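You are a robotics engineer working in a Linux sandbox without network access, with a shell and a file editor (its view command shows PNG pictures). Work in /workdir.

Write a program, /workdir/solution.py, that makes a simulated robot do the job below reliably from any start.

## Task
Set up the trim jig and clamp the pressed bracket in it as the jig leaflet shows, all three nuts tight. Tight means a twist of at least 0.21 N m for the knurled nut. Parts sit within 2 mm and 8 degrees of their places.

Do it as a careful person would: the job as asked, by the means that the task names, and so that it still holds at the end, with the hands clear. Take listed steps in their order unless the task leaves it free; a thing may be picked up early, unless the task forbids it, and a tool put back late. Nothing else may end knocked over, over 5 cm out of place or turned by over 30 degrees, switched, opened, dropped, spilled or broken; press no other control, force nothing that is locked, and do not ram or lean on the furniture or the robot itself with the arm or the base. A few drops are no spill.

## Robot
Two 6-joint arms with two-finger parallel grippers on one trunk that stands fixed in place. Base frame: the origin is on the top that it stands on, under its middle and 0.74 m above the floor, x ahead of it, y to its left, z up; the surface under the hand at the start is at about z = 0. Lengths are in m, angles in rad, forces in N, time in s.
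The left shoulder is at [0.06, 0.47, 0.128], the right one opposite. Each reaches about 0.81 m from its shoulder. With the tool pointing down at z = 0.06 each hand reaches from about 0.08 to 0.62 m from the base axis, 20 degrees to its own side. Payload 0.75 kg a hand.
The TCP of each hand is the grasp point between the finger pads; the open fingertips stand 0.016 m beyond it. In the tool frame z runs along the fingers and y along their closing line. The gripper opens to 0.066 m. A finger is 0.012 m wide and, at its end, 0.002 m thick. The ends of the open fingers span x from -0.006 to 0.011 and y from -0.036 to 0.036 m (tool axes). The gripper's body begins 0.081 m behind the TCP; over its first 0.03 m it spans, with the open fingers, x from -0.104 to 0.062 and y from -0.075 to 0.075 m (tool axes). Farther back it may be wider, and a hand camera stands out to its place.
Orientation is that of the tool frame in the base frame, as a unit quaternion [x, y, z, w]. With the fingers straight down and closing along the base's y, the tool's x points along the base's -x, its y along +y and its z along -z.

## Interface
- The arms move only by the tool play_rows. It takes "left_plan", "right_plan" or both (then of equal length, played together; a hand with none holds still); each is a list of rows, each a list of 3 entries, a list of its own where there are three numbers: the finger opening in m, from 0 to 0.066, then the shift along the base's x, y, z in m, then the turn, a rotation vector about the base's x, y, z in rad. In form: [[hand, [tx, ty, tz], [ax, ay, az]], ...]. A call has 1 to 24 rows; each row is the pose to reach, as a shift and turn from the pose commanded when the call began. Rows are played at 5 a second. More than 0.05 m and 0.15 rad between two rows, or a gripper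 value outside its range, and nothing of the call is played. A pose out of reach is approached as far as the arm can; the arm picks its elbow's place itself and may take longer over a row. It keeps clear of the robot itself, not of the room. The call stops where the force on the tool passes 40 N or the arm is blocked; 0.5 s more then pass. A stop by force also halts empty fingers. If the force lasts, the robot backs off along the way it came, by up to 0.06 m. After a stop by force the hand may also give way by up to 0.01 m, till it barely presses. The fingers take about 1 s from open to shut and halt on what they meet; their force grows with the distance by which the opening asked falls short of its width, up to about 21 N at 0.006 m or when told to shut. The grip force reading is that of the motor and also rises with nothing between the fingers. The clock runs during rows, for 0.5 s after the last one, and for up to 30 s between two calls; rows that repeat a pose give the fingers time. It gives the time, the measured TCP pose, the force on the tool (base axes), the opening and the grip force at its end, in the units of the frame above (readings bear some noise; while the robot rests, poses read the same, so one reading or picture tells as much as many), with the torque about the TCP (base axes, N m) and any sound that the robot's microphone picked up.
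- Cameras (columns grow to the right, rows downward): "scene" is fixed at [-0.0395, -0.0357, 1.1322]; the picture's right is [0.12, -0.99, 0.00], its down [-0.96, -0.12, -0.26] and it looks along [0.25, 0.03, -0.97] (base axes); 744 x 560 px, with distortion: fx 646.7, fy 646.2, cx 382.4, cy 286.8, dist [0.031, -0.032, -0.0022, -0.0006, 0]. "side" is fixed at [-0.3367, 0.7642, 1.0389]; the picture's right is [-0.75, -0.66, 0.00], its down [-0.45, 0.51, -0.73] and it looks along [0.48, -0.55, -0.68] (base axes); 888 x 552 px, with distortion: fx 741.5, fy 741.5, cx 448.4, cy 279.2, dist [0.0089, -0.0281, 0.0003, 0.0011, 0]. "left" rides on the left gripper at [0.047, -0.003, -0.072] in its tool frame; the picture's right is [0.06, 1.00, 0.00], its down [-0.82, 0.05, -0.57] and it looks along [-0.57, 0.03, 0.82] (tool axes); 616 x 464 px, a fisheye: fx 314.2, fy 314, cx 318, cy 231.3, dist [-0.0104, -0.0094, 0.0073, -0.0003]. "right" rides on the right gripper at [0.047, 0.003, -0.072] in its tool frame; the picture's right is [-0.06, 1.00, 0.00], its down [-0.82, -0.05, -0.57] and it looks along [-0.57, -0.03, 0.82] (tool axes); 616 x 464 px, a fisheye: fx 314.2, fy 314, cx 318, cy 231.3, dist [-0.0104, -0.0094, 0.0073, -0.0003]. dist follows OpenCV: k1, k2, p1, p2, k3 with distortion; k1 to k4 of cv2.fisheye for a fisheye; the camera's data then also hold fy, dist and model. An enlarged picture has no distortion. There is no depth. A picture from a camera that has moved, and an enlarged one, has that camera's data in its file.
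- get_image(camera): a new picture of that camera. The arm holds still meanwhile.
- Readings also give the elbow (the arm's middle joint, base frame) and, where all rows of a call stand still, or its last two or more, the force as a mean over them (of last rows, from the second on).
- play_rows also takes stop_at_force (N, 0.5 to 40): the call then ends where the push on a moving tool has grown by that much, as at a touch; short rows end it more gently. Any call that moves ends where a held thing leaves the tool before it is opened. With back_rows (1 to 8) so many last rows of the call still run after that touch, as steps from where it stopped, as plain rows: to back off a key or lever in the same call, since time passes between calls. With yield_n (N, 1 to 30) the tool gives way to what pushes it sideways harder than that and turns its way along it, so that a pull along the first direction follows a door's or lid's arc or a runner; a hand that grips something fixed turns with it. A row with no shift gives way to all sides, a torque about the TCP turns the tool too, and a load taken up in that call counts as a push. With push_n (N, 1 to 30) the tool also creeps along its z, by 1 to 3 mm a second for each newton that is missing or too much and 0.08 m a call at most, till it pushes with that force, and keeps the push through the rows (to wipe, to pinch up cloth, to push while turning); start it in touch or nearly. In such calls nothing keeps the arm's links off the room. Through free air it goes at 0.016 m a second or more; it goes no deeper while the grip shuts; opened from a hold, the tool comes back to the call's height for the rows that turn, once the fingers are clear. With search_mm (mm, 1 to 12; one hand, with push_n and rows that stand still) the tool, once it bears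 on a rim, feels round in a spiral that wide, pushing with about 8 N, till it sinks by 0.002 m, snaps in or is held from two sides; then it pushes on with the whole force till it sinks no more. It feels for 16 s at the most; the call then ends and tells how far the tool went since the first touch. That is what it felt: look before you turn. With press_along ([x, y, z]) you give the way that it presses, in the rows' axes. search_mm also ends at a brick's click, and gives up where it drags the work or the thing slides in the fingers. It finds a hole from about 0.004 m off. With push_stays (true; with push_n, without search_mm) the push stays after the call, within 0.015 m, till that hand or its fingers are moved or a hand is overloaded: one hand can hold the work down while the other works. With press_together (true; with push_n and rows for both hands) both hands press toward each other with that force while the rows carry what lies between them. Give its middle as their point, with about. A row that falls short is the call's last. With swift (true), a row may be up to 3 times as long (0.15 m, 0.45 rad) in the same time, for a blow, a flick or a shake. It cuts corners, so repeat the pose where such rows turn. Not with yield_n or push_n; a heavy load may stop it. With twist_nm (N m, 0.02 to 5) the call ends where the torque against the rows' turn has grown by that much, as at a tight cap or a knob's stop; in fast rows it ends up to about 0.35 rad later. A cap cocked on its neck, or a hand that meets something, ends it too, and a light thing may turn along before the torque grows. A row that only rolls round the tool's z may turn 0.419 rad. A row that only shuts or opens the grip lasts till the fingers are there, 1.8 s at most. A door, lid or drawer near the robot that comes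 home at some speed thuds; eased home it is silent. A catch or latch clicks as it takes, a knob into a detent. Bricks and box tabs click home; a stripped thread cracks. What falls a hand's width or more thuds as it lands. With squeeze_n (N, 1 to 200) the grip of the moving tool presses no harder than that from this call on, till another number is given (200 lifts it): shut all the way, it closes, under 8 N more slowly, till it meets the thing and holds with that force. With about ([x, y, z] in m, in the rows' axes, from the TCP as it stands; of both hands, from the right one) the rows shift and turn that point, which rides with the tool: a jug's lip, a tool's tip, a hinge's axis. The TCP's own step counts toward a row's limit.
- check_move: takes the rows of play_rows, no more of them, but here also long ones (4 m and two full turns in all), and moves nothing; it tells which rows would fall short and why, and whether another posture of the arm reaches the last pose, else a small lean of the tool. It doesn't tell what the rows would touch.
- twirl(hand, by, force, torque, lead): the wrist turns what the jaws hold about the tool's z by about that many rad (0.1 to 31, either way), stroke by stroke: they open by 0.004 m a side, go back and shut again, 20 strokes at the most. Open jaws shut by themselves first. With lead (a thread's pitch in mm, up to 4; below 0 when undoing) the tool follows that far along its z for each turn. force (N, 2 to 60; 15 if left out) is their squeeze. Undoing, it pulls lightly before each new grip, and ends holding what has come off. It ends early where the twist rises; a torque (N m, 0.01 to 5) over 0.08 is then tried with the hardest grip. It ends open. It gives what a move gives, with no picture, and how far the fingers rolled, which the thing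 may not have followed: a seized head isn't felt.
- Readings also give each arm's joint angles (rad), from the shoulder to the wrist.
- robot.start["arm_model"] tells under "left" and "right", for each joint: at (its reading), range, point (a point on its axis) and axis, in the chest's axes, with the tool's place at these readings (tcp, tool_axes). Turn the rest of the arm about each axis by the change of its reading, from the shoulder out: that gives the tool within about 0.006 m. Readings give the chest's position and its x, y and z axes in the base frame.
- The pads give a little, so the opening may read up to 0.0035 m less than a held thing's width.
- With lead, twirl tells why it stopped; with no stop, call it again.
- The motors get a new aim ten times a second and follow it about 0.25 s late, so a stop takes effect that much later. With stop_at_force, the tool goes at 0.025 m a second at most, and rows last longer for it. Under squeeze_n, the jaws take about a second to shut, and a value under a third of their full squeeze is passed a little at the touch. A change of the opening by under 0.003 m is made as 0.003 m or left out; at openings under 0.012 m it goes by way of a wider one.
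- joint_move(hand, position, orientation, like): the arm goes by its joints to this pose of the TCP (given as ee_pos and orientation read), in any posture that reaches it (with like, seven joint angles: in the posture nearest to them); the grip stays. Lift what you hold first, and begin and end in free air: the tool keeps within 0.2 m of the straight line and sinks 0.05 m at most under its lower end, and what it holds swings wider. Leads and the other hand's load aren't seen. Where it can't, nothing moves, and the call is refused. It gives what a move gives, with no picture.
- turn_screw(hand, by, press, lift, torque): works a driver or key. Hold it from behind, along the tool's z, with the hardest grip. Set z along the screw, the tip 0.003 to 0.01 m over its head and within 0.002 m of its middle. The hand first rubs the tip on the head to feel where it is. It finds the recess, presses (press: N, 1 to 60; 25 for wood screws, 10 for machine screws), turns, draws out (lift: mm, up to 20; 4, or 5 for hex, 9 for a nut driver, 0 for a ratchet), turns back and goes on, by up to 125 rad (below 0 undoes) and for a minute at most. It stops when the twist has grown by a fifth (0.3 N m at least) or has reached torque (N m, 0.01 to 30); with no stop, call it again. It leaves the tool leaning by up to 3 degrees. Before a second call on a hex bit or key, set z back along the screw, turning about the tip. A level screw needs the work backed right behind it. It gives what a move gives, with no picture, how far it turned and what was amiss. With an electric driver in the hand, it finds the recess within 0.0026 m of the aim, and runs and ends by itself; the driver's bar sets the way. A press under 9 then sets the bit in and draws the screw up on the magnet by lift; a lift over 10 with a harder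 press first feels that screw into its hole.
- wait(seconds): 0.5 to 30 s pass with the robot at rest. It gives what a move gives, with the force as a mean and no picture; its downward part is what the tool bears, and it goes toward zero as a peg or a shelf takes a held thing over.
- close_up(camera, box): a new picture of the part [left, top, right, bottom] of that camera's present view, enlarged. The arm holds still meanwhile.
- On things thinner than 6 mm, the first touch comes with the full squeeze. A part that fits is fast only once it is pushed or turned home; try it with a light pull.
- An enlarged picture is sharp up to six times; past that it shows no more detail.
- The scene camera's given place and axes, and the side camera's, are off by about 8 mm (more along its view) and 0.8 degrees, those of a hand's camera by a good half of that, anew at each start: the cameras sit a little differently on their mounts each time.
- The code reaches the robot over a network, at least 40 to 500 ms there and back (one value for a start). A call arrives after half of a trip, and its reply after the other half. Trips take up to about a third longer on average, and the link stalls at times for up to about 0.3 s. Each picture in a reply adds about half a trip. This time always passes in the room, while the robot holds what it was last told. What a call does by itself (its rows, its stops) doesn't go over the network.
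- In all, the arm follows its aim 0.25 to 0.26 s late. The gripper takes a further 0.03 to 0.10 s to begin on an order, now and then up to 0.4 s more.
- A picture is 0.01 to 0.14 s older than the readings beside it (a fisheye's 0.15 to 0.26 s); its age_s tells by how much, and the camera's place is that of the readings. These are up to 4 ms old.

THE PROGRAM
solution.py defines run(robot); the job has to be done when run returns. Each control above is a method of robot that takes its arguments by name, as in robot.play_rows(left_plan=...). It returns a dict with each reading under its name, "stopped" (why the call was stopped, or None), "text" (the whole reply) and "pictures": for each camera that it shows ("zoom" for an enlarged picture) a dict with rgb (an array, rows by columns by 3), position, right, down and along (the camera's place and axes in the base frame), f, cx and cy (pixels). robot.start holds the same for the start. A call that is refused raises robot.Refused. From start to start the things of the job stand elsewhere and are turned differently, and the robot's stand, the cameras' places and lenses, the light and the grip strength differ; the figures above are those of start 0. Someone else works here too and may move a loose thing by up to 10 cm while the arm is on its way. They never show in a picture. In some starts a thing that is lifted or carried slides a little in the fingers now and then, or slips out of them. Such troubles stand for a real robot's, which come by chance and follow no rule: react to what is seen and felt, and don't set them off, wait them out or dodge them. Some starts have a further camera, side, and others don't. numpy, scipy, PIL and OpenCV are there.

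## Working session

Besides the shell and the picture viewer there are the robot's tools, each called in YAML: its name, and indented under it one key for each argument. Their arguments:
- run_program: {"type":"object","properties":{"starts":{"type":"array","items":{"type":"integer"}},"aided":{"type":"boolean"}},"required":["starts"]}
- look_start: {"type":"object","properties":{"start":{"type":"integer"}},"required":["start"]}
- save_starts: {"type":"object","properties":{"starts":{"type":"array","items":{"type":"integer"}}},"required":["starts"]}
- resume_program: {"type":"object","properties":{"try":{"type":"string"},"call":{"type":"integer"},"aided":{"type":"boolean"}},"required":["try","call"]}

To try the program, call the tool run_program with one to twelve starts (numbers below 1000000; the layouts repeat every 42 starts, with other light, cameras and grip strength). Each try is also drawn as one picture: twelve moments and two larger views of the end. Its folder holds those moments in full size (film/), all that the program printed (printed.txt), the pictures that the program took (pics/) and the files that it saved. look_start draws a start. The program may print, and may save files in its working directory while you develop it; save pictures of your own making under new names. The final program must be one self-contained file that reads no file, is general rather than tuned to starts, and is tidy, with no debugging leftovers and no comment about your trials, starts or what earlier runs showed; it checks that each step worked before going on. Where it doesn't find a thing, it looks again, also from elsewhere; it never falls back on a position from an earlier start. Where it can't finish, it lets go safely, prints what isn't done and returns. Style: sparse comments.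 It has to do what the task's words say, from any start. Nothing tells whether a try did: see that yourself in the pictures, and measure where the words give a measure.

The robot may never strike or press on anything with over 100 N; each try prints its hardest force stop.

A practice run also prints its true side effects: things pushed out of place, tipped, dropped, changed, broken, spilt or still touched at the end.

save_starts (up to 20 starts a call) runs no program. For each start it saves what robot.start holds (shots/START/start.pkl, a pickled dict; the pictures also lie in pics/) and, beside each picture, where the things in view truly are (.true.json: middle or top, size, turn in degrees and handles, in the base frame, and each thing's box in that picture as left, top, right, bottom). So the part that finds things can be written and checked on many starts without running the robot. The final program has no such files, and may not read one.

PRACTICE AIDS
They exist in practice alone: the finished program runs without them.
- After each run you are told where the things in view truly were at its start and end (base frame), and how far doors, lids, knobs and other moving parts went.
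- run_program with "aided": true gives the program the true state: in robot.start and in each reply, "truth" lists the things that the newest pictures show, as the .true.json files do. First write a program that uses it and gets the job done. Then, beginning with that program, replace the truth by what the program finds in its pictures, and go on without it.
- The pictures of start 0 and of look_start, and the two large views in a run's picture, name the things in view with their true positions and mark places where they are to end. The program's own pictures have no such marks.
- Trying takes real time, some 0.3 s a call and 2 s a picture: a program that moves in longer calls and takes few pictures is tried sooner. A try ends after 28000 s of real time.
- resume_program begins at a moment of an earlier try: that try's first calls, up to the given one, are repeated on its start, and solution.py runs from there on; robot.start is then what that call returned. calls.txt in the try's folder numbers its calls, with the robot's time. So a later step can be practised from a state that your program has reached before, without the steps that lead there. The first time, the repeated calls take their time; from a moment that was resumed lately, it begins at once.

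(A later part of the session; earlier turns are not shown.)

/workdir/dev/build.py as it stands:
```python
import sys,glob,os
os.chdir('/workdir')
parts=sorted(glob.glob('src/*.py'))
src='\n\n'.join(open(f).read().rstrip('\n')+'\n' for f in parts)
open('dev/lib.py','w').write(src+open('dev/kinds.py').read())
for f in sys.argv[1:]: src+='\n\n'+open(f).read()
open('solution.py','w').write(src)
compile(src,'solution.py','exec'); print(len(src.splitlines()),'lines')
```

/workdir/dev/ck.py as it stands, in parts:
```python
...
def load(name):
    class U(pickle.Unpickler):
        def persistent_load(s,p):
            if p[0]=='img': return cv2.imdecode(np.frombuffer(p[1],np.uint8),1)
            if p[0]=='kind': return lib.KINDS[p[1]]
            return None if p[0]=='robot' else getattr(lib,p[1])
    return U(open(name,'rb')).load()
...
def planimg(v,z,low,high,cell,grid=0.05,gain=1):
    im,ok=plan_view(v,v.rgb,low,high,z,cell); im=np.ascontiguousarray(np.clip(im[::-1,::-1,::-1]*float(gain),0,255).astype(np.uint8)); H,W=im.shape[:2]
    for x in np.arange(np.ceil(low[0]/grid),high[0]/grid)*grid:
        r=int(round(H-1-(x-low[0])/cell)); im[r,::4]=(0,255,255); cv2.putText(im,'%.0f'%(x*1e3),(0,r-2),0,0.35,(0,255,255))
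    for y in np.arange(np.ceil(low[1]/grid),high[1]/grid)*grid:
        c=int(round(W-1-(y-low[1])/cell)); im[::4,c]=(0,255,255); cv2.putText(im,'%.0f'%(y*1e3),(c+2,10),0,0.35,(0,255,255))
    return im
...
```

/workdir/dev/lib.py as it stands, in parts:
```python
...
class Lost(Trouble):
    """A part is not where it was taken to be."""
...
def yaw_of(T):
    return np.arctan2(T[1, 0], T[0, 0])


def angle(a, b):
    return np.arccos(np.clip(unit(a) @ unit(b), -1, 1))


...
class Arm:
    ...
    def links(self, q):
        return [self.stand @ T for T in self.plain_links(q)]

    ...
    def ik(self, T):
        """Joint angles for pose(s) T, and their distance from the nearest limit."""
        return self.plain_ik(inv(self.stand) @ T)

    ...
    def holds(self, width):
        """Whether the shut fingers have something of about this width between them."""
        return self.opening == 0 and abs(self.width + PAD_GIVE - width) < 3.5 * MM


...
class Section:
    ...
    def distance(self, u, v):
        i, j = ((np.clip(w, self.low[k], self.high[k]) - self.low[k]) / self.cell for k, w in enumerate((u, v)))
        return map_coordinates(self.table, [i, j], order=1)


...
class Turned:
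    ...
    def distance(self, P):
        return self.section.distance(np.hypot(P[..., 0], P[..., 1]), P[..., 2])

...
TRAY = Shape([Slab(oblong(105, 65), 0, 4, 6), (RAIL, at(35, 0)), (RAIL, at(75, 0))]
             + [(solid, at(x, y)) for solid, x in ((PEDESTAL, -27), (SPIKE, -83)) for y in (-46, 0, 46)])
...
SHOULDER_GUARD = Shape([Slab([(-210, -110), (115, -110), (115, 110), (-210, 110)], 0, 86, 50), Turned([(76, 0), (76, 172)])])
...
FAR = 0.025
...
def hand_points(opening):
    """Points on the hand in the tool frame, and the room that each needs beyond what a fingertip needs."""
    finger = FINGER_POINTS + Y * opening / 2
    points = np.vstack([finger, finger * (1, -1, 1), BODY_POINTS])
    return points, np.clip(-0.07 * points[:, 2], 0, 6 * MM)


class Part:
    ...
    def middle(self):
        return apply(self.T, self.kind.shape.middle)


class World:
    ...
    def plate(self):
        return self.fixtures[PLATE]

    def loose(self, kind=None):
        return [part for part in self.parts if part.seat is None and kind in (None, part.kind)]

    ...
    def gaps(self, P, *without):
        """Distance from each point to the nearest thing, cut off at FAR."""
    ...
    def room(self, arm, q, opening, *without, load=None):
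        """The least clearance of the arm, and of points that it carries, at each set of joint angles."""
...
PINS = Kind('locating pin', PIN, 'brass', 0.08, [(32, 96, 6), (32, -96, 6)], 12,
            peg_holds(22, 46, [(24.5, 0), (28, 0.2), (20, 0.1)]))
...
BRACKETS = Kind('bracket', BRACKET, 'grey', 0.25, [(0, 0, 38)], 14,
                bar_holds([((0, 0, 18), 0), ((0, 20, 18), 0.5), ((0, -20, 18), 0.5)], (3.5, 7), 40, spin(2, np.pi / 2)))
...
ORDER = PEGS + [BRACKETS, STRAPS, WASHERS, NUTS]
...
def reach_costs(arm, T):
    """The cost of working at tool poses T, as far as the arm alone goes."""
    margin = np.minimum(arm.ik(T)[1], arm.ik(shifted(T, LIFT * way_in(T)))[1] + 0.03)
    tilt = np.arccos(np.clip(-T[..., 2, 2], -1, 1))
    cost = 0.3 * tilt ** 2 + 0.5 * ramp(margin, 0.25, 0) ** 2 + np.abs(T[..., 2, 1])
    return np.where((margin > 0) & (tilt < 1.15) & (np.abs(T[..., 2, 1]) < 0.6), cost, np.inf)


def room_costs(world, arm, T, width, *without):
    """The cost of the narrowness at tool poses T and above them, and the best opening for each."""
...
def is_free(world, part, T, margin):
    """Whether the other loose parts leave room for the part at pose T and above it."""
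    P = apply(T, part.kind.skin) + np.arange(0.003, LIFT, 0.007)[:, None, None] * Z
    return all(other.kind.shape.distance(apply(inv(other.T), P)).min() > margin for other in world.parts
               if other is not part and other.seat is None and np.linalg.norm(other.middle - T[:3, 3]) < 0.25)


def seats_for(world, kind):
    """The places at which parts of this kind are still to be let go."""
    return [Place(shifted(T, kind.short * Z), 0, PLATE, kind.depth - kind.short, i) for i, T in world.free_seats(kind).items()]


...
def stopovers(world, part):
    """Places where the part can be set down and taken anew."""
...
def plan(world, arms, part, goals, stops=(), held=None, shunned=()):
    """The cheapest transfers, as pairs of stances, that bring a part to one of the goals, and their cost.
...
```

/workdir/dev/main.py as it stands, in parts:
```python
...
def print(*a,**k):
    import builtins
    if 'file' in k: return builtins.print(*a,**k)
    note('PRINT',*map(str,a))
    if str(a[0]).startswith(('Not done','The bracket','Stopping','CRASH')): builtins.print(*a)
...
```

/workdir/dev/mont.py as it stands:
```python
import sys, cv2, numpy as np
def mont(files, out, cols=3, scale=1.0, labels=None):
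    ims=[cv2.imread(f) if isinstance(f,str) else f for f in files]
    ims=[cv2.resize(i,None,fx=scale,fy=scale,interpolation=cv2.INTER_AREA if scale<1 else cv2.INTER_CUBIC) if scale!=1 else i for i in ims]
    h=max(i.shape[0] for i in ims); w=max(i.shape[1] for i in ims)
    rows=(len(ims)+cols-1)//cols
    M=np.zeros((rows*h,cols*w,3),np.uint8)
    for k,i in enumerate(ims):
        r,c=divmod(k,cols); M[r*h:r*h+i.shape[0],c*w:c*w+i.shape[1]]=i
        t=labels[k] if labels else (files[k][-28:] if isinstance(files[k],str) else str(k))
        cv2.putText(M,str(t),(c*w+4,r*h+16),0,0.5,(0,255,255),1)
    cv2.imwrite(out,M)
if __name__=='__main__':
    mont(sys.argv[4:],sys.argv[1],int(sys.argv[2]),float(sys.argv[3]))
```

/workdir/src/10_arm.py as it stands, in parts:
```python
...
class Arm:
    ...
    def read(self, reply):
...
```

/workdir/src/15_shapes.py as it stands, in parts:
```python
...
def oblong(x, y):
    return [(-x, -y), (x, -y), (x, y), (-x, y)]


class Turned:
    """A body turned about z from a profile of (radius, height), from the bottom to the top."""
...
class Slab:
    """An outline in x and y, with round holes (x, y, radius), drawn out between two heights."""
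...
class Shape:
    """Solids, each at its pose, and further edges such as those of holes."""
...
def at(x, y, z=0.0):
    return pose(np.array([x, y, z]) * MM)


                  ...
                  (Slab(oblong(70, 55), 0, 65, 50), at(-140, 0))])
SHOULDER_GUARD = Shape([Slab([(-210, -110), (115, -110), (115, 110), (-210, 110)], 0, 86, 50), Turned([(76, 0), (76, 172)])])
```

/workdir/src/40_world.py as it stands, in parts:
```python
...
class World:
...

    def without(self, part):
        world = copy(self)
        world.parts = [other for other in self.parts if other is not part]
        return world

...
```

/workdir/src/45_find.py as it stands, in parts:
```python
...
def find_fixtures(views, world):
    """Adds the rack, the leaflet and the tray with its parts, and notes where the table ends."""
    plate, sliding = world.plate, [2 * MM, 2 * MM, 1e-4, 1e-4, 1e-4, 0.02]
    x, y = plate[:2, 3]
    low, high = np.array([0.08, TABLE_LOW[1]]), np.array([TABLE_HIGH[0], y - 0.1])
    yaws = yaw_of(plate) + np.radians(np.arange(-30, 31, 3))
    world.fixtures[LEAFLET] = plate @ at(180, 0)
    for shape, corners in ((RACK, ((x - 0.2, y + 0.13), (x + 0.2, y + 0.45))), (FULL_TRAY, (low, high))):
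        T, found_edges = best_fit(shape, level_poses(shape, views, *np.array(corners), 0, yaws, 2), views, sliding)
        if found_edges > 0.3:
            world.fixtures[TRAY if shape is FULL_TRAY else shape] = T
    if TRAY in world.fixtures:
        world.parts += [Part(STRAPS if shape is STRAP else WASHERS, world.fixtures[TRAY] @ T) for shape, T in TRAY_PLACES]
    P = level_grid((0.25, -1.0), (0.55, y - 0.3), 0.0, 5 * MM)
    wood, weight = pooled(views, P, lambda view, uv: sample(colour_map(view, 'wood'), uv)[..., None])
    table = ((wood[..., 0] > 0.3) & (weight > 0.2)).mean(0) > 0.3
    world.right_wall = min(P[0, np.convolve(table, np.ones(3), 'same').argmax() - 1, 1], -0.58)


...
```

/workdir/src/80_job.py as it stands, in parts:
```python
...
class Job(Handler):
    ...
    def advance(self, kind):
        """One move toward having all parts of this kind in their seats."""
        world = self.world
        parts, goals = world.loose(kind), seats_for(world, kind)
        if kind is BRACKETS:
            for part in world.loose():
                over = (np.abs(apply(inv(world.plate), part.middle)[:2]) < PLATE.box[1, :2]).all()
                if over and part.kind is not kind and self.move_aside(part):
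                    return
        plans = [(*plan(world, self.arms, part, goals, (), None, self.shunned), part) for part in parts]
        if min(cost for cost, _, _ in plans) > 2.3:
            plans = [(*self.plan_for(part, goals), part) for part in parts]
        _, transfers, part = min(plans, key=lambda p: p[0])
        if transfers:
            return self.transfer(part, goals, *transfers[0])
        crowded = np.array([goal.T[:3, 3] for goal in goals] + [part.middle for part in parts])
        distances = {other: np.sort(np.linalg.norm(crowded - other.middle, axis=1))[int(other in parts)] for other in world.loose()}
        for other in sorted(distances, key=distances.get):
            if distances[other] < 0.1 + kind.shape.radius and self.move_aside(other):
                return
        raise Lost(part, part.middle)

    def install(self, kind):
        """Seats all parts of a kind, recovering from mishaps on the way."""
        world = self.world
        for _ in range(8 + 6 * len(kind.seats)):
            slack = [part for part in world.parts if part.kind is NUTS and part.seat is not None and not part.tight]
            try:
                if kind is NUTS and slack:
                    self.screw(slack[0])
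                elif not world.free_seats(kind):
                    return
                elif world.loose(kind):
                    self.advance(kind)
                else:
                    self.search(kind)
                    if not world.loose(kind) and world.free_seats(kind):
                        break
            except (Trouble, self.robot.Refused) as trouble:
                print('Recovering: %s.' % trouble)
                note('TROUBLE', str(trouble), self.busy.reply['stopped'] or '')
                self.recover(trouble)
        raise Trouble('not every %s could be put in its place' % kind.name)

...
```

```bash
cd /workdir/dev && cat > /tmp/a.py <<'E'
from ck import *
import lib
arms,W=load('../runs/032_start1/w0.pkl')
for p in W.parts: print(p.kind.name,(p.middle*1e3).round(),np.degrees(angle(p.T[:3,2],Z)).round())
p=[p for p in W.parts if p.kind is PINS and p.middle[1]>0.3][0]
print(is_free(W,p,p.T,-1.5e-3))
a=arms[0]; print(a.base)
for h in PINS.holds[:38]:
    T=p.T@PINS.symmetries@h.G
    c=reach_costs(a,T); ok=np.isfinite(c)
    if ok.any():
        q=a.ik(T[ok])[0]
        r=W.room(a,q,0.037,p)
        _,fore,tool=a.links(q); pts,need=hand_points(0.037)
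        P=pts@np.swapaxes(tool[:,:3,:3],1,2)+tool[:,None,:3,3]
        g=(SHOULDER_GUARD.distance(P-a.base*(1,1,0),FAR)-need).min(1)
        g2=(W.gaps(P,p)-need).min(1)
        print(round(np.degrees(np.arccos(-h.G[2,2]))),ok.sum(),(r.max()*1e3).round(1),(g.max()*1e3).round(1),(g2.max()*1e3).round(1), (np.minimum(g,g2).max()*1e3).round(1))
print(plan(W,arms,p,seats_for(W,PINS)))
E
python3 /tmp/a.py 2>&1 || PYTHONPATH=. python3 /tmp/a.py; sed -n 1,60p m23.py; sed -n 1,60p x7.py
```

```text
Traceback (most recent call last):
  File "/tmp/a.py", line 1, in <module>
    from ck import *
ModuleNotFoundError: No module named 'ck'
from ck import *
arms,W=load('../runs/027_start1/ck.pkl'); B=[p for p in W.parts if p.kind is BRACKETS][0]
f=sorted(glob.glob('../runs/027_start1/pics/*zoom*.png'))[-1]
v=from_pic(f,arms[1],0.052); print(v.size)
ims=[frame_plan(v,B.T,z,(-55,-40),(55,0),0.12,5) for z in (3,29.2)]
cv2.imwrite('/tmp/m.png',np.vstack(ims))
print(apply(inv(B.T),v.eye)*1e3)
import traceback
def desc(s):
    T=s.tool; R=T[:3,:3]
    return '%s(%.0f,%.0f,%.0f t%.0f o%.0f)'%(s.arm.name[0],*(T[:3,3]*1e3),np.degrees(np.arccos(-R[2,2])),s.opening*1e3)
def extra(r): return ' | '.join(l for l in r['text'].split('\n') if not l.startswith(('left_','right_','chest','clock','right joints')))[:400]+str(r['right_wrist_torque'])
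def screw(self,arm,part,hold,entry,target,tip):
    def show(w):
        note(w,arm.miss(entry,tip)[:5]/MM,arm.q[5],arm.width/MM,extra(arm.reply))
    def pic():
        T=arm.tool@inv(hold.G); v=self.zoom(arm,apply(T,NUTS.skin)); T2,e=fit(NUT,T,[v],[2*MM]*3+[0.05]*3,self.world.things(part))
        note('pic',v,NUT,T2,e,(T2[:3,3]-(target@inv(hold.G))[:3,3])/MM,np.degrees(angle(T2[:3,2],Z)))
    show('dipped')
    def roll(q5,**o): return arm.play([np.r_[arm.aim[:5],q5-arm.offsets[5]]]*2,**o)
    for k in range(10):
        st=roll(2.85,twist_nm=0.15); show('stroke')
        arm.grip(0.038); roll(-2.85)
        if st: break
        arm.grip(0.0)
    show('back'); arm.grip(0.0); show('shut')
    for k in range(10):
        roll(-2.85+0.06*(k+1)); note('t',arm.q[5],arm.reply['right_wrist_torque'][2])
    roll(-1.5); show('more')
    arm.grip(0.043); arm.follow(arm.line(shifted(target,LIFT*Z)),rest=4); part.T=target@inv(hold.G); self.relocate(arm,part)
Handler.screw=screw
def run(robot):
    robot=Spy(robot); NOTE['robot']=robot; robot.n=372
    arms,W=load_state('/workdir/runs/028_start1/ck.pkl',robot)
    h=Handler.__new__(Handler); h.robot,h.arms,h.world,h.busy=robot,arms,W,arms[1]
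    robot.start=pickle.load(open('/workdir/shots/1/start.pkl','rb'))
    arms[1].read(robot.wait(seconds=0.5)); arms[1].lose_track(); arms[1].sync(raised(arms[1],arms[1].q,0.05))
    try:
            res=[(plan(W,arms,p,seats_for(W,p)[2:]),p) for p in W.parts if p.kind is NUTS and p.seat is None]
            (cost,steps),p=min(res,key=lambda r:r[0][0])
            for a,b in steps:
                note('--',desc(a),desc(b))
                hold=h.pick(p,a); h.put(p,hold,b)
    except Exception: print(traceback.format_exc()[-900:])
    save_state('ck.pkl',(arms,W)); print(robot.n)Traceback (most recent call last):
  File "/tmp/a.py", line 1, in <module>
    from ck import *
  File "/workdir/dev/ck.py", line 1, in <module>
    from lib import *
  File "/workdir/dev/lib.py", line 7, in <module>
    import cv2
ModuleNotFoundError: No module named 'cv2'
```

```bash
cd /workdir/dev && cp /tmp/a.py a.py && python3 a.py; python3 - <<'E'
import pickle
d=pickle.load(open('/workdir/data/selfcol.pkl','rb')); print(type(d),len(d)); print(d[0] if not isinstance(d,dict) else d.keys())
E
grep -l selfcol *.py
```

```text
strap [ 416. -369.   20.] 0.0
strap [ 423. -323.   20.] 0.0
strap [ 430. -278.   20.] 0.0
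washer [ 335. -356.   17.] 0.0
washer [ 342. -311.   17.] 0.0
washer [ 349. -265.   17.] 0.0
bracket [ 413. -509.   15.] 0.0
rest button [ 78. 244.  16.] 0.0
rest button [350. 402.  16.] 0.0
rest button [488. 316.  16.] 0.0
locating pin [178. 366.  23.] 0.0
guide post [421. 339.  36.] 0.0
nut [188. -92.   9.] 0.0
nut [ 180. -262.    9.] 0.0
guide post [475.  84.  36.] 0.0
locating pin [91. 22. 23.] 0.0
heel post [224. 397.  20.] 0.0
heel post [171. 196.  20.] 0.0
heel post [222. 301.  20.] 0.0
nut [ 464. -172.   13.] 53.0
True
[0.06 0.47 0.13]
0 22 -8.1 -8.1 15.5 -8.1
15 19 -10.4 -10.4 14.3 -10.4
15 20 2.4 2.4 14.9 2.4
28 13 -4.7 -4.7 13.8 -4.7
28 17 3.6 3.6 15.0 3.6
40 12 -5.9 -5.9 13.8 -5.9
40 17 2.6 2.8 10.2 2.6
50 11 -11.6 -11.6 14.2 -11.6
50 17 -6.6 2.5 -4.1 -6.6
62 7 -16.1 -16.1 3.7 -16.1
62 17 -34.7 2.5 -34.7 -34.7
0 22 -7.2 -7.2 19.0 -7.2
15 20 -10.5 -10.5 17.9 -10.5
15 20 4.5 4.5 18.1 4.5
28 13 -4.0 -4.0 17.3 -4.0
28 17 5.8 5.8 17.6 5.8
40 12 -4.4 -4.4 17.1 -4.4
40 17 4.5 5.5 10.3 4.5
50 11 -9.6 -9.6 17.2 -9.6
50 17 -6.3 5.4 -2.6 -6.3
62 8 -13.8 -13.8 6.2 -13.8
62 17 -34.0 5.6 -34.0 -34.0
(inf, None)
<class 'list'> 329
('left', False, array([[ 0.51991302, -0.7843695 , -0.3383119 ,  0.1912288 ],
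       [-0.80996406, -0.32684333, -0.48696166,  0.55618585],
       [ 0.27138288,  0.52719818, -0.80524121,  0.02725357],
       [ 0.        ,  0.        ,  0.        ,  1.        ]]), 0.02)
m21.py
m22.py
```

```bash
cd /workdir/dev && cat m21.py m22.py; grep -n "selfcol" ../runs/*/printed.txt | head -3; ls ../runs | tail -12; cat x6.py | head -50
```

```text
from ck import *
import re
out=pickle.load(open('../runs/025_start1/sc.pkl','rb')); arms,W=load('../data/w1.pkl')
B=[]
for name,mast,T,o,t in out:
    m=re.search(r"row (\d+): the arm would meet the robot's body; short by ([\d.]+) m",t)
    if not m: continue
    k=int(m[1])-1
    if k<8: continue
    d=unit(T[k,:3,3]-T[k-1,:3,3]); B.append((name,mast,shifted(T[k],-d*float(m[2])),o))
pickle.dump(B,open('../data/selfcol.pkl','wb'))
print(len(B))
im=np.full((500,1000,3),255,np.uint8)
for name,mast,T,o in B:
    arm=arms[name=='right']; c=np.zeros(3) if mast else arm.base*(1,1,0)
    pts,_=hand_points(o); P=apply(T,pts)-c; r=np.hypot(P[:,0],P[:,1]); 
    sh=MAST if mast else SHOULDER; g=sh.distance(P,0.03 if 0 else 0.029); 
    i=r.argmin() if not mast else (r+0.3*P[:,2]).argmin()
    col=(0,0,255) if i<2*len(FINGER_POINTS) else (255,0,0)
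    cv2.circle(im,(int(r[i]*2500)+500*mast,int(490-P[i,2]*2500)),2,col,-1)
for k in range(0,200,20):
    for off in (0,500): cv2.putText(im,str(k),(int(k*2.5)+off,498),0,0.35,0); im[::5,int(k*2.5)+off]=0
    cv2.putText(im,str(k),(0,int(490-k*2.5)),0,0.35,0)
cv2.imwrite('/tmp/m.png',im)
from ck import *
B=pickle.load(open('../data/selfcol.pkl','rb')); arms,W=load('../data/w1.pkl')
D=[]
for name,mast,T,o in B:
    arm=arms[name=='right']
    if mast: continue
    P=apply(T,hand_points(o)[0])-arm.base*(1,1,0); D.append((P,arm.plain_ik(T)[0][0]))
def box(P,lo,hi):
    d=np.maximum(lo-P,P-hi); return np.linalg.norm(np.maximum(d,0),axis=1)+np.minimum(d.max(1),0)
def res(x):
    out=[]
    for P,q0 in D:
        a=box(P,np.array([-0.2,-x[1],-1]),np.array([x[0],x[1],x[2]])).min()
        b=box(P@spin(2,q0),np.array([-x[3],-x[4],-1]),np.array([x[3],x[4],x[5]])).min()
        out.append(min(a,b))
    return np.array(out)
r=least_squares(res,[0.1,0.1,0.08,0.06,0.06,0.16],loss='soft_l1',f_scale=0.003); print(r.x*1e3,np.percentile(res(r.x),[0,5,25,50,75,90,95,100])*1e3)
for name,mast,T,o in B:
    pass
g=[MAST.distance(apply(T,hand_points(o)[0])).min() for name,mast,T,o in B if mast]
print(np.percentile(g,[0,5,25,50,75,90,95,100])*1e3)
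021_start8
022_start1
023_start1
024_start1
025_start1
026_start1
027_start1
028_start1
029_start1
030_start1
031_start1
032_start1
import re
def run(robot):
    rng=np.random.default_rng(1); out=[]
    for name in ('left','right'):
        arm=Arm(robot,name); arm.sync(Cell.home(arm)); A=arm.command; n=0
        while n<(260 if name=='left' else 140):
            mast=rng.random()<0.5
            c=np.zeros(3) if mast else arm.base*(1,1,0)
            a=rng.uniform(-1.2,1.2)+(0.3*arm.side if mast else -0.5*arm.side); d=np.array([np.cos(a),np.sin(a),0])
            z=rng.uniform(0.015,0.1); R=turn(np.r_[rng.normal(0,0.4,2),0]*(rng.random()<0.75))@spin(2,rng.uniform(-np.pi,np.pi))@DOWN
            T=pose(c+np.linspace(0.26,0.02,25)[:,None]*d+z*Z,R); q,m=arm.plain_ik(T)
            k=np.argmax(np.r_[m,-1]<0.02)
            if k<8: continue
            T=np.concatenate([arm.plain_fk(np.linspace(arm.aim,q[0],9)[1:]),T[np.linspace(0,k-1,9).astype(int)[1:]]])
            o=float(rng.choice([0.02,0.04,0.066]))
            rows=[[o,(B[:3,3]-A[:3,3]).round(4).tolist(),turn_of(B[:3,:3]@A[:3,:3].T).round(4).tolist()] for B in T]
            try: t=robot.check_move(**{name+'_plan':rows})['text']
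            except robot.Refused as e: t='refused '+str(e)
            out.append((name,mast,T,o,t)); n+=1
    pickle.dump(out,open('sc.pkl','wb'))
    import collections; print(collections.Counter(re.sub(r'[-\d.]+,? ?','',o[4])[:110] for o in out).most_common(8))
```

```bash
cd /workdir && python3 - <<'E'
import re
s=open('src/15_shapes.py').read()
s=s.replace("SHOULDER_GUARD = Shape([Slab([(-210, -110), (115, -110), (115, 110), (-210, 110)], 0, 86, 50), Turned([(76, 0), (76, 172)])])",
"SHOULDER_GUARD = Shape([(Slab(oblong(153, 99), 0, 77, 50), at(-49, 0)), Turned([(68, 0), (68, 165)])])")
open('src/15_shapes.py','w').write(s)
E
python3 dev/build.py dev/devlog.py dev/main.py; cd dev; python3 m22.py; python3 a.py | tail -1
cat > m20.py <<'E'
from ck import *
import time,sys
def desc(s):
    T=s.tool; R=T[:3,:3]
    return '%s(%.0f,%.0f,%.0f t%.0f o%.0f)'%(s.arm.name[0],*(T[:3,3]*1e3),np.degrees(np.arccos(-R[2,2])),s.opening*1e3)
for s in sys.argv[1:]:
    arms,W=load(f'../data/w{s}.pkl' if s.isdigit() else s); print('== start',s,W.plate[:2,3]*1e3,np.degrees(yaw_of(W.plate)).round(),'wall',W.right_wall)
    t0=time.process_time()
    for kind in ORDER:
        for _ in kind.seats:
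            t=time.process_time()
            todo=W.loose(kind); goals=seats_for(W,kind)
            if not todo: print(kind.name,'none'); break
            res=[(plan(W,arms,p,goals),p) for p in todo]
            if min(r[0][0] for r in res)>2.3: res=[(plan(W,arms,p,goals,stopovers(W,p)),p) for p in todo]
            res=[r for r in res if r[0][1]]
            if not res:
                print(kind.name,'NO PLAN',[(p.middle*1e3).round() for p in todo]); p=todo[0]; g=goals[0]; p.T,p.seat=g.T,g.seat; continue
            (cost,steps),p=min(res,key=lambda r:r[0][0])
            if cost>1.6 or p.T[2,2]<0.99: print('%-12s tilt%4.0f cost %.2f %.1fs'%(kind.name,np.degrees(angle(p.T[:3,2],Z)),cost,time.process_time()-t),' ; '.join(desc(a)+'>'+desc(b) for a,b in steps))
            p.T,p.seat=steps[-1][1].place.T,steps[-1][1].place.seat
    print('cpu',time.process_time()-t0)
E
python3 m20.py 1 24
```

```text
2098 lines
[108.09 102.84  79.61  69.79  35.96 166.18] [-22.5  -16.82  -8.49  -0.3    4.66  10.31  13.44  20.22]
[-14.55 -10.31  -3.83  -0.58   3.05   7.33  10.64  25.  ]
(np.float64(1.208670835977996), [(<lib.Stance object at 0x7f8ad3befe00>, <lib.Stance object at 0x7f8ad2a35e50>)])
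== start 1 [334.21 -50.93] 0.0 wall -0.6299999999999997
locating pin tilt   0 cost 1.70 0.6s l(185,359,33 t40 o37)>l(359,-140,39 t40 o37)
washer       tilt   0 cost 1.86 3.4s r(346,-310,32 t0 o39)>r(401,-48,71 t0 o39)
washer       tilt   0 cost 1.86 1.7s r(339,-356,32 t0 o39)>r(271,-143,71 t0 o39)
washer       tilt   0 cost 1.86 0.6s r(354,-265,32 t0 o39)>r(271,41,71 t0 o39)
nut          tilt  52 cost 1.24 0.2s r(464,-172,28 t12 o42)>r(260,48,79 t40 o42)
cpu 12.710936795999999
== start 24 [ 339.2  -146.81] 0.0 wall -0.7249999999999998
rest button  tilt  62 cost 5.50 8.0s r(531,-98,53 t34 o47)>r(134,-186,20 t0 o47) ; r(115,-190,16 t40 o37)>r(312,-244,41 t50 o37)
bracket NO PLAN [array([ 306., -649.,   15.])]
washer       tilt   0 cost 1.86 3.8s r(339,-342,32 t0 o39)>r(405,-143,71 t0 o39)
washer       tilt   0 cost 1.86 2.0s r(331,-386,32 t0 o39)>r(275,-55,71 t0 o39)
washer       tilt   0 cost 1.86 0.7s r(340,-433,32 t0 o39)>r(271,-241,71 t0 o39)
cpu 22.768487874
```

```bash
cd /workdir/dev && cat > a.py <<'E'
from ck import *
arms,W=load('../data/w24.pkl')
p=[p for p in W.parts if p.kind is BRACKETS][0]
print(p.T[:3,3],np.degrees(yaw_of(p.T)),W.right_wall,W.fixtures[TRAY][:3,3])
a=arms[1]
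for h in BRACKETS.holds[:14]:
    T=p.T@BRACKETS.symmetries@h.G
    c=reach_costs(a,T); ok=np.isfinite(c)
    Tg=(W.plate@BRACKETS.seats[0]@h.G)[None]
    if ok.any():
        q=a.ik(T[ok])[0]
        r=W.room(a,q,0.055,p)
        print(round(np.degrees(np.arccos(-h.G[2,2]))),c,r*1e3,room_costs(W,a,T,h.width,p),'goal',reach_costs(a,Tg),a.ik(Tg))
    else: print('unreach',a.ik(T))
E
python3 a.py; cd ..; python3 dev/mont.py /tmp/m.png 2 1 shots/24/pics/*scene*.png shots/24/pics/*side*.png 2>&1 | tail -1; ls shots/24/pics
```

```text
[ 0.31 -0.65 -0.  ] 85.80564057085698 -0.7249999999999998 [ 0.36 -0.39  0.  ]
0 [0.] [-7.42] (array([inf]), array([0.])) goal [0.] (array([[ 0.87,  0.35,  1.66, -0.  ,  1.13, -0.7 ]]), array([0.81]))
15 [0.05] [-9.52] (array([inf]), array([0.])) goal [0.02] (array([[ 0.78,  0.24,  1.85,  0.24,  0.88, -0.93]]), array([0.66]))
15 [0.02] [-5.45] (array([inf]), array([0.])) goal [0.02] (array([[ 0.94,  0.49,  1.46, -0.16,  1.41, -0.59]]), array([0.67]))
28 [0.2] [-11.09] (array([inf]), array([0.])) goal [0.07] (array([[ 0.69,  0.19,  1.99,  0.57,  0.72, -1.27]]), array([0.5]))
28 [0.07] [-3.71] (array([inf]), array([0.])) goal [0.07] (array([[ 0.99,  0.63,  1.28, -0.26,  1.65, -0.55]]), array([0.45]))
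40 [0.36] [-12.27] (array([inf]), array([0.])) goal [0.15] (array([[ 0.61,  0.18,  2.1 ,  0.99,  0.68, -1.71]]), array([0.46]))
40 [0.16] [-2.33] (array([inf]), array([0.])) goal [0.22] (array([[ 1.03,  0.77,  1.11, -0.36,  1.87, -0.54]]), array([0.23]))
0 [0.] [-7.93] (array([inf]), array([0.])) goal [0.] (array([[ 0.86,  0.33,  1.69, -0.  ,  1.12,  2.43]]), array([0.5]))
15 [0.02] [-5.94] (array([inf]), array([0.])) goal [0.02] (array([[ 0.93,  0.47,  1.49, -0.16,  1.4 ,  2.55]]), array([0.38]))
15 [0.02] [-10.01] (array([inf]), array([0.])) goal [0.02] (array([[0.77, 0.23, 1.87, 0.24, 0.87, 2.19]]), array([0.65]))
28 [0.07] [-4.16] (array([inf]), array([0.])) goal [0.07] (array([[ 0.98,  0.61,  1.31, -0.27,  1.64,  2.59]]), array([0.34]))
28 [0.07] [-11.54] (array([inf]), array([0.])) goal [0.07] (array([[0.68, 0.19, 2.01, 0.59, 0.72, 1.84]]), array([0.5]))
40 [0.15] [-2.72] (array([inf]), array([0.])) goal [0.21] (array([[ 1.02,  0.75,  1.14, -0.36,  1.86,  2.6 ]]), array([0.24]))
40 [0.15] [-12.66] (array([inf]), array([0.])) goal [0.15] (array([[0.6 , 0.18, 2.12, 1.01, 0.68, 1.4 ]]), array([0.46]))
000_left.json
000_left.png
000_left.true.json
000_right.json
000_right.png
000_right.true.json
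000_scene.json
000_scene.png
000_scene.true.json
000_side.json
000_side.png
000_side.true.json
```

View /tmp/m.png

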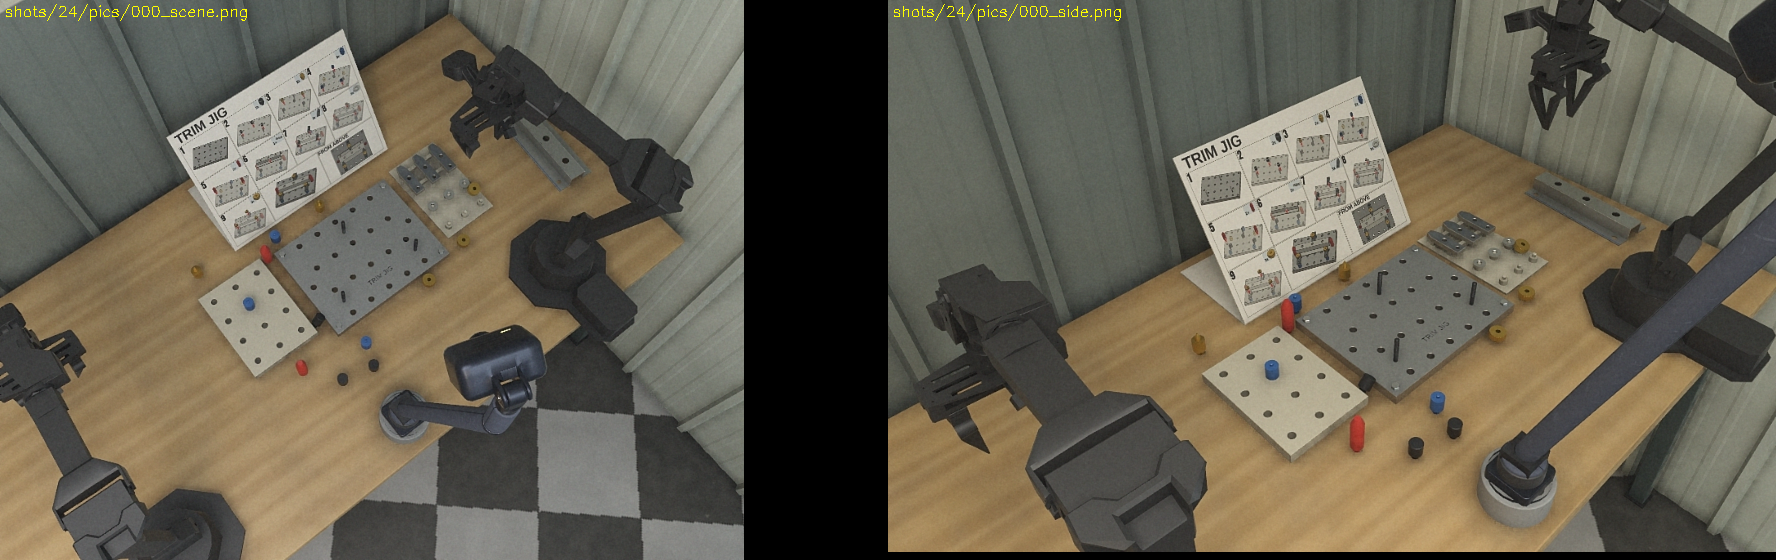

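```bash
cd /workdir/dev && cat vload.py | head -20; cat > a.py <<'E'
from ck import *
ims=[]
for s in (24,8,0):
    c,views,sc,truth=load(f'../data/s{s}.pkl')
    arms,W=load(f'../data/w{s}.pkl')
    p=[p for p in W.parts if p.kind is BRACKETS][0]; print(s,p.T[:3,3],W.right_wall)
    vs=sorted(views,key=lambda v:np.linalg.norm(v.eye-(0.33,-0.7,0.2)))[:3]
    for v in vs:
        print(v.eye)
        ims.append(planimg(v,0,(0.1,-0.9),(0.6,-0.45),0.0012))
cv2.imwrite('/tmp/m.png',np.vstack([np.hstack(ims[i:i+3]) for i in (0,3)]))
E
python3 a.py
```

```text
from lib import *
import pickle
np.set_printoptions(precision=2,suppress=True,linewidth=170)
class FakeArm: pass
def load_views(f):
    D=pickle.load(open(f,'rb')); out=[]
    for d in D['views']:
        v=View.__new__(View); v.__dict__.update(d); v.rgb=cv2.imdecode(d['png'],1); v.cache={}; v.arm=None
        if d['hand']: v.arm=FakeArm(); v.arm.name=d['hand']
        out.append(v)
    D['views']=out; return D
def bgr(v): return np.ascontiguousarray(v.rgb[:,:,::-1])
24 [ 0.31 -0.65 -0.  ] -0.7249999999999998
[ 0.43 -0.43  0.31]
[ 0.36 -0.41  0.31]
[ 0.28 -0.4   0.31]
8 [ 0.43 -0.51  0.  ] -0.6399999999999997
[ 0.43 -0.42  0.31]
[ 0.36 -0.4   0.3 ]
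[ 0.27 -0.4   0.3 ]
0 [ 0.39 -0.46  0.  ] -0.6249999999999997
[ 0.43 -0.43  0.31]
[ 0.28 -0.41  0.3 ]
[ 0.36 -0.4   0.3 ]
```

View /tmp/m.png

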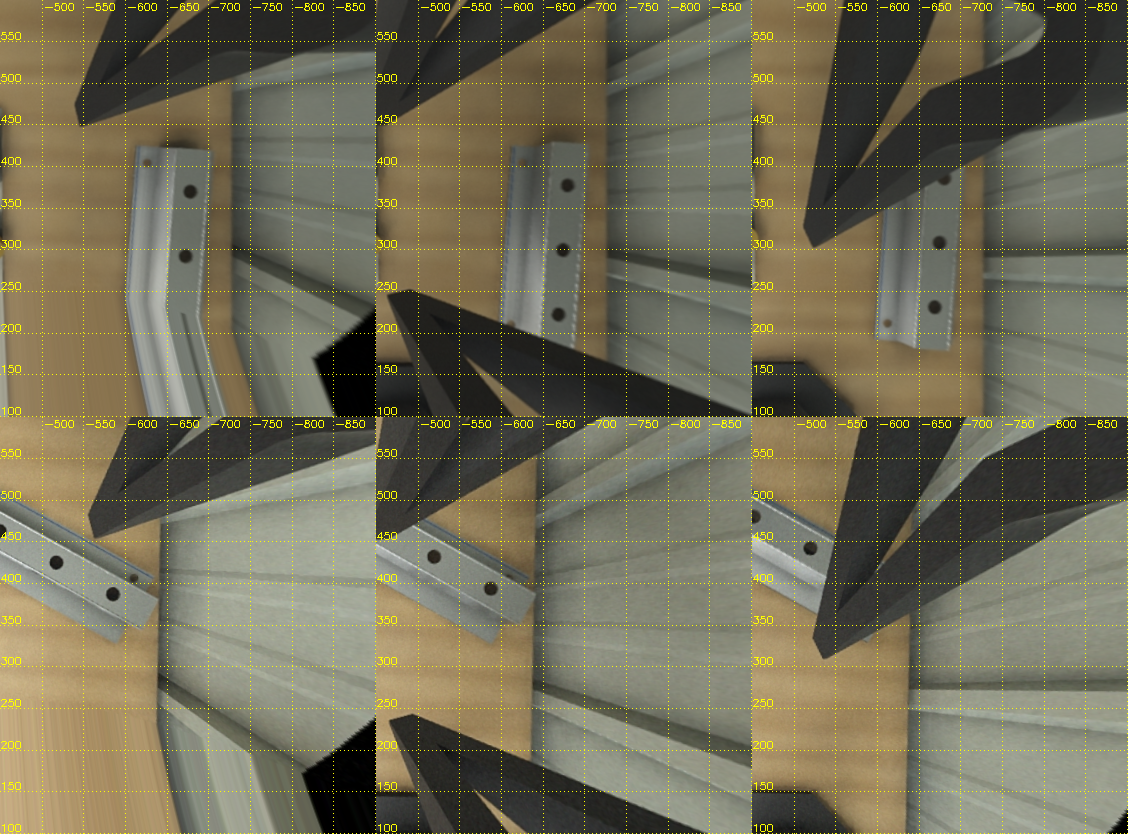

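```bash
cd /workdir && python3 - <<'E'
s=open('src/45_find.py').read()
s=s.replace("world.right_wall = min(P[0, np.convolve(table, np.ones(3), 'same').argmax() - 1, 1], -0.58)",
"world.right_wall = min(P[0, np.convolve(table, np.ones(3), 'same').argmax() - 1, 1], -0.58) - 0.013")
open('src/45_find.py','w').write(s)
s=open('src/40_world.py').read()
s=s.replace("""    def without(self, part):
        world = copy(self)
        world.parts = [other for other in self.parts if other is not part]
""","""    def without(self, *parts):
        world = copy(self)
        world.parts = [other for other in self.parts if other not in parts]
""")
open('src/40_world.py','w').write(s)
s=open('src/80_job.py').read()
old=s[s.index("        crowded = np.array"):s.index("    def install(self")]
new='''        for part in parts:
            if self.make_way(part, goals):
                return
        raise Lost(part, part.middle)

    def make_way(self, part, goals):
        """Moves aside a loose neighbour that keeps a part from its goals. Returns whether there was one."""
        world = self.world
        spots = np.array([part.middle] + [goal.T[:3, 3] for goal in goals])
        distances = {other: np.linalg.norm(spots - other.middle, axis=1).min() for other in world.loose() if other is not part}
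        near = sorted((other for other in distances if distances[other] < 0.12 + part.kind.shape.radius), key=distances.get)
        for others in [[other] for other in near[:4]] + [near] * (len(near) > 1):
            cleared = world.without(*others)
            if plan(cleared, self.arms, part, goals, stopovers(cleared, part))[1] and any(map(self.move_aside, others)):
                return True
        return False

'''
s=s.replace(old,new)
open('src/80_job.py','w').write(s)
E
python3 dev/build.py dev/devlog.py dev/main.py
```

```text
2108 lines
```

run_program:
  starts: [1]

```text
start 1: the program ran to its end; ended at 1132 s after 593 calls; force stops 0; side effects: none; picture: runs/033_start1/film.png
truly, at the start (base frame, m): black rest button middle [0.079, 0.245, 0.016], turned 57.0 degrees; black rest button middle [0.351, 0.403, 0.016], turned -81.0 degrees; black rest button middle [0.489, 0.317, 0.016], turned 169.0 degrees; brass locating pin middle [0.091, 0.024, 0.023], turned -134.0 degrees; brass locating pin middle [0.179, 0.368, 0.023], turned -147.0 degrees; red guide post middle [0.421, 0.34, 0.036], turned 57.0 degrees; red guide post middle [0.475, 0.085, 0.036], turned 115.0 degrees; blue heel post middle [0.172, 0.197, 0.02], turned 61.0 degrees; blue heel post middle [0.225, 0.398, 0.02], turned -175.0 degrees; blue heel post middle [0.222, 0.302, 0.02], turned 36.0 degrees; pressed seat bracket middle [0.414, -0.508, 0.015], turned 22.0 degrees; clamp strap middle [0.431, -0.277, 0.02], turned -99.0 degrees; thick washer middle [0.35, -0.264, 0.017], turned -99.0 degrees; clamp strap middle [0.424, -0.322, 0.02], turned -99.0 degrees; thick washer middle [0.343, -0.309, 0.017], turned -99.0 degrees; clamp strap middle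 [0.416, -0.368, 0.02], turned -99.0 degrees
truly, at the end (base frame, m): black rest button middle [0.303, 0.046, 0.022], turned -123.0 degrees; black rest button middle [0.367, -0.05, 0.022], turned 71.0 degrees; black rest button middle [0.303, -0.146, 0.022], turned -160.0 degrees; brass locating pin middle [0.367, -0.145, 0.029], turned 15.0 degrees; brass locating pin middle [0.367, 0.047, 0.029], turned -33.0 degrees; red guide post middle [0.335, 0.078, 0.042], turned 58.0 degrees; red guide post middle [0.335, -0.178, 0.042], turned 145.0 degrees; blue heel post middle [0.239, -0.146, 0.026], turned -169.0 degrees; blue heel post middle [0.431, -0.05, 0.026], turned 6.0 degrees; blue heel post middle [0.239, 0.046, 0.026], turned -144.0 degrees; pressed seat bracket middle [0.335, -0.049, 0.052], turned -90.0 degrees; clamp strap middle [0.269, -0.146, 0.045], turned -90.0 degrees; thick washer middle [0.399, -0.05, 0.052], turned -38.0 degrees; clamp strap middle [0.269, 0.045, 0.045], turned -91.0 degrees; thick washer middle [0.271, 0.046, 0.052], turned -175.0 degrees; clamp strap middle [0.401, -0.05, 0.045], turned 90.0 degrees
The bracket is clamped and all three nuts are tight.
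```

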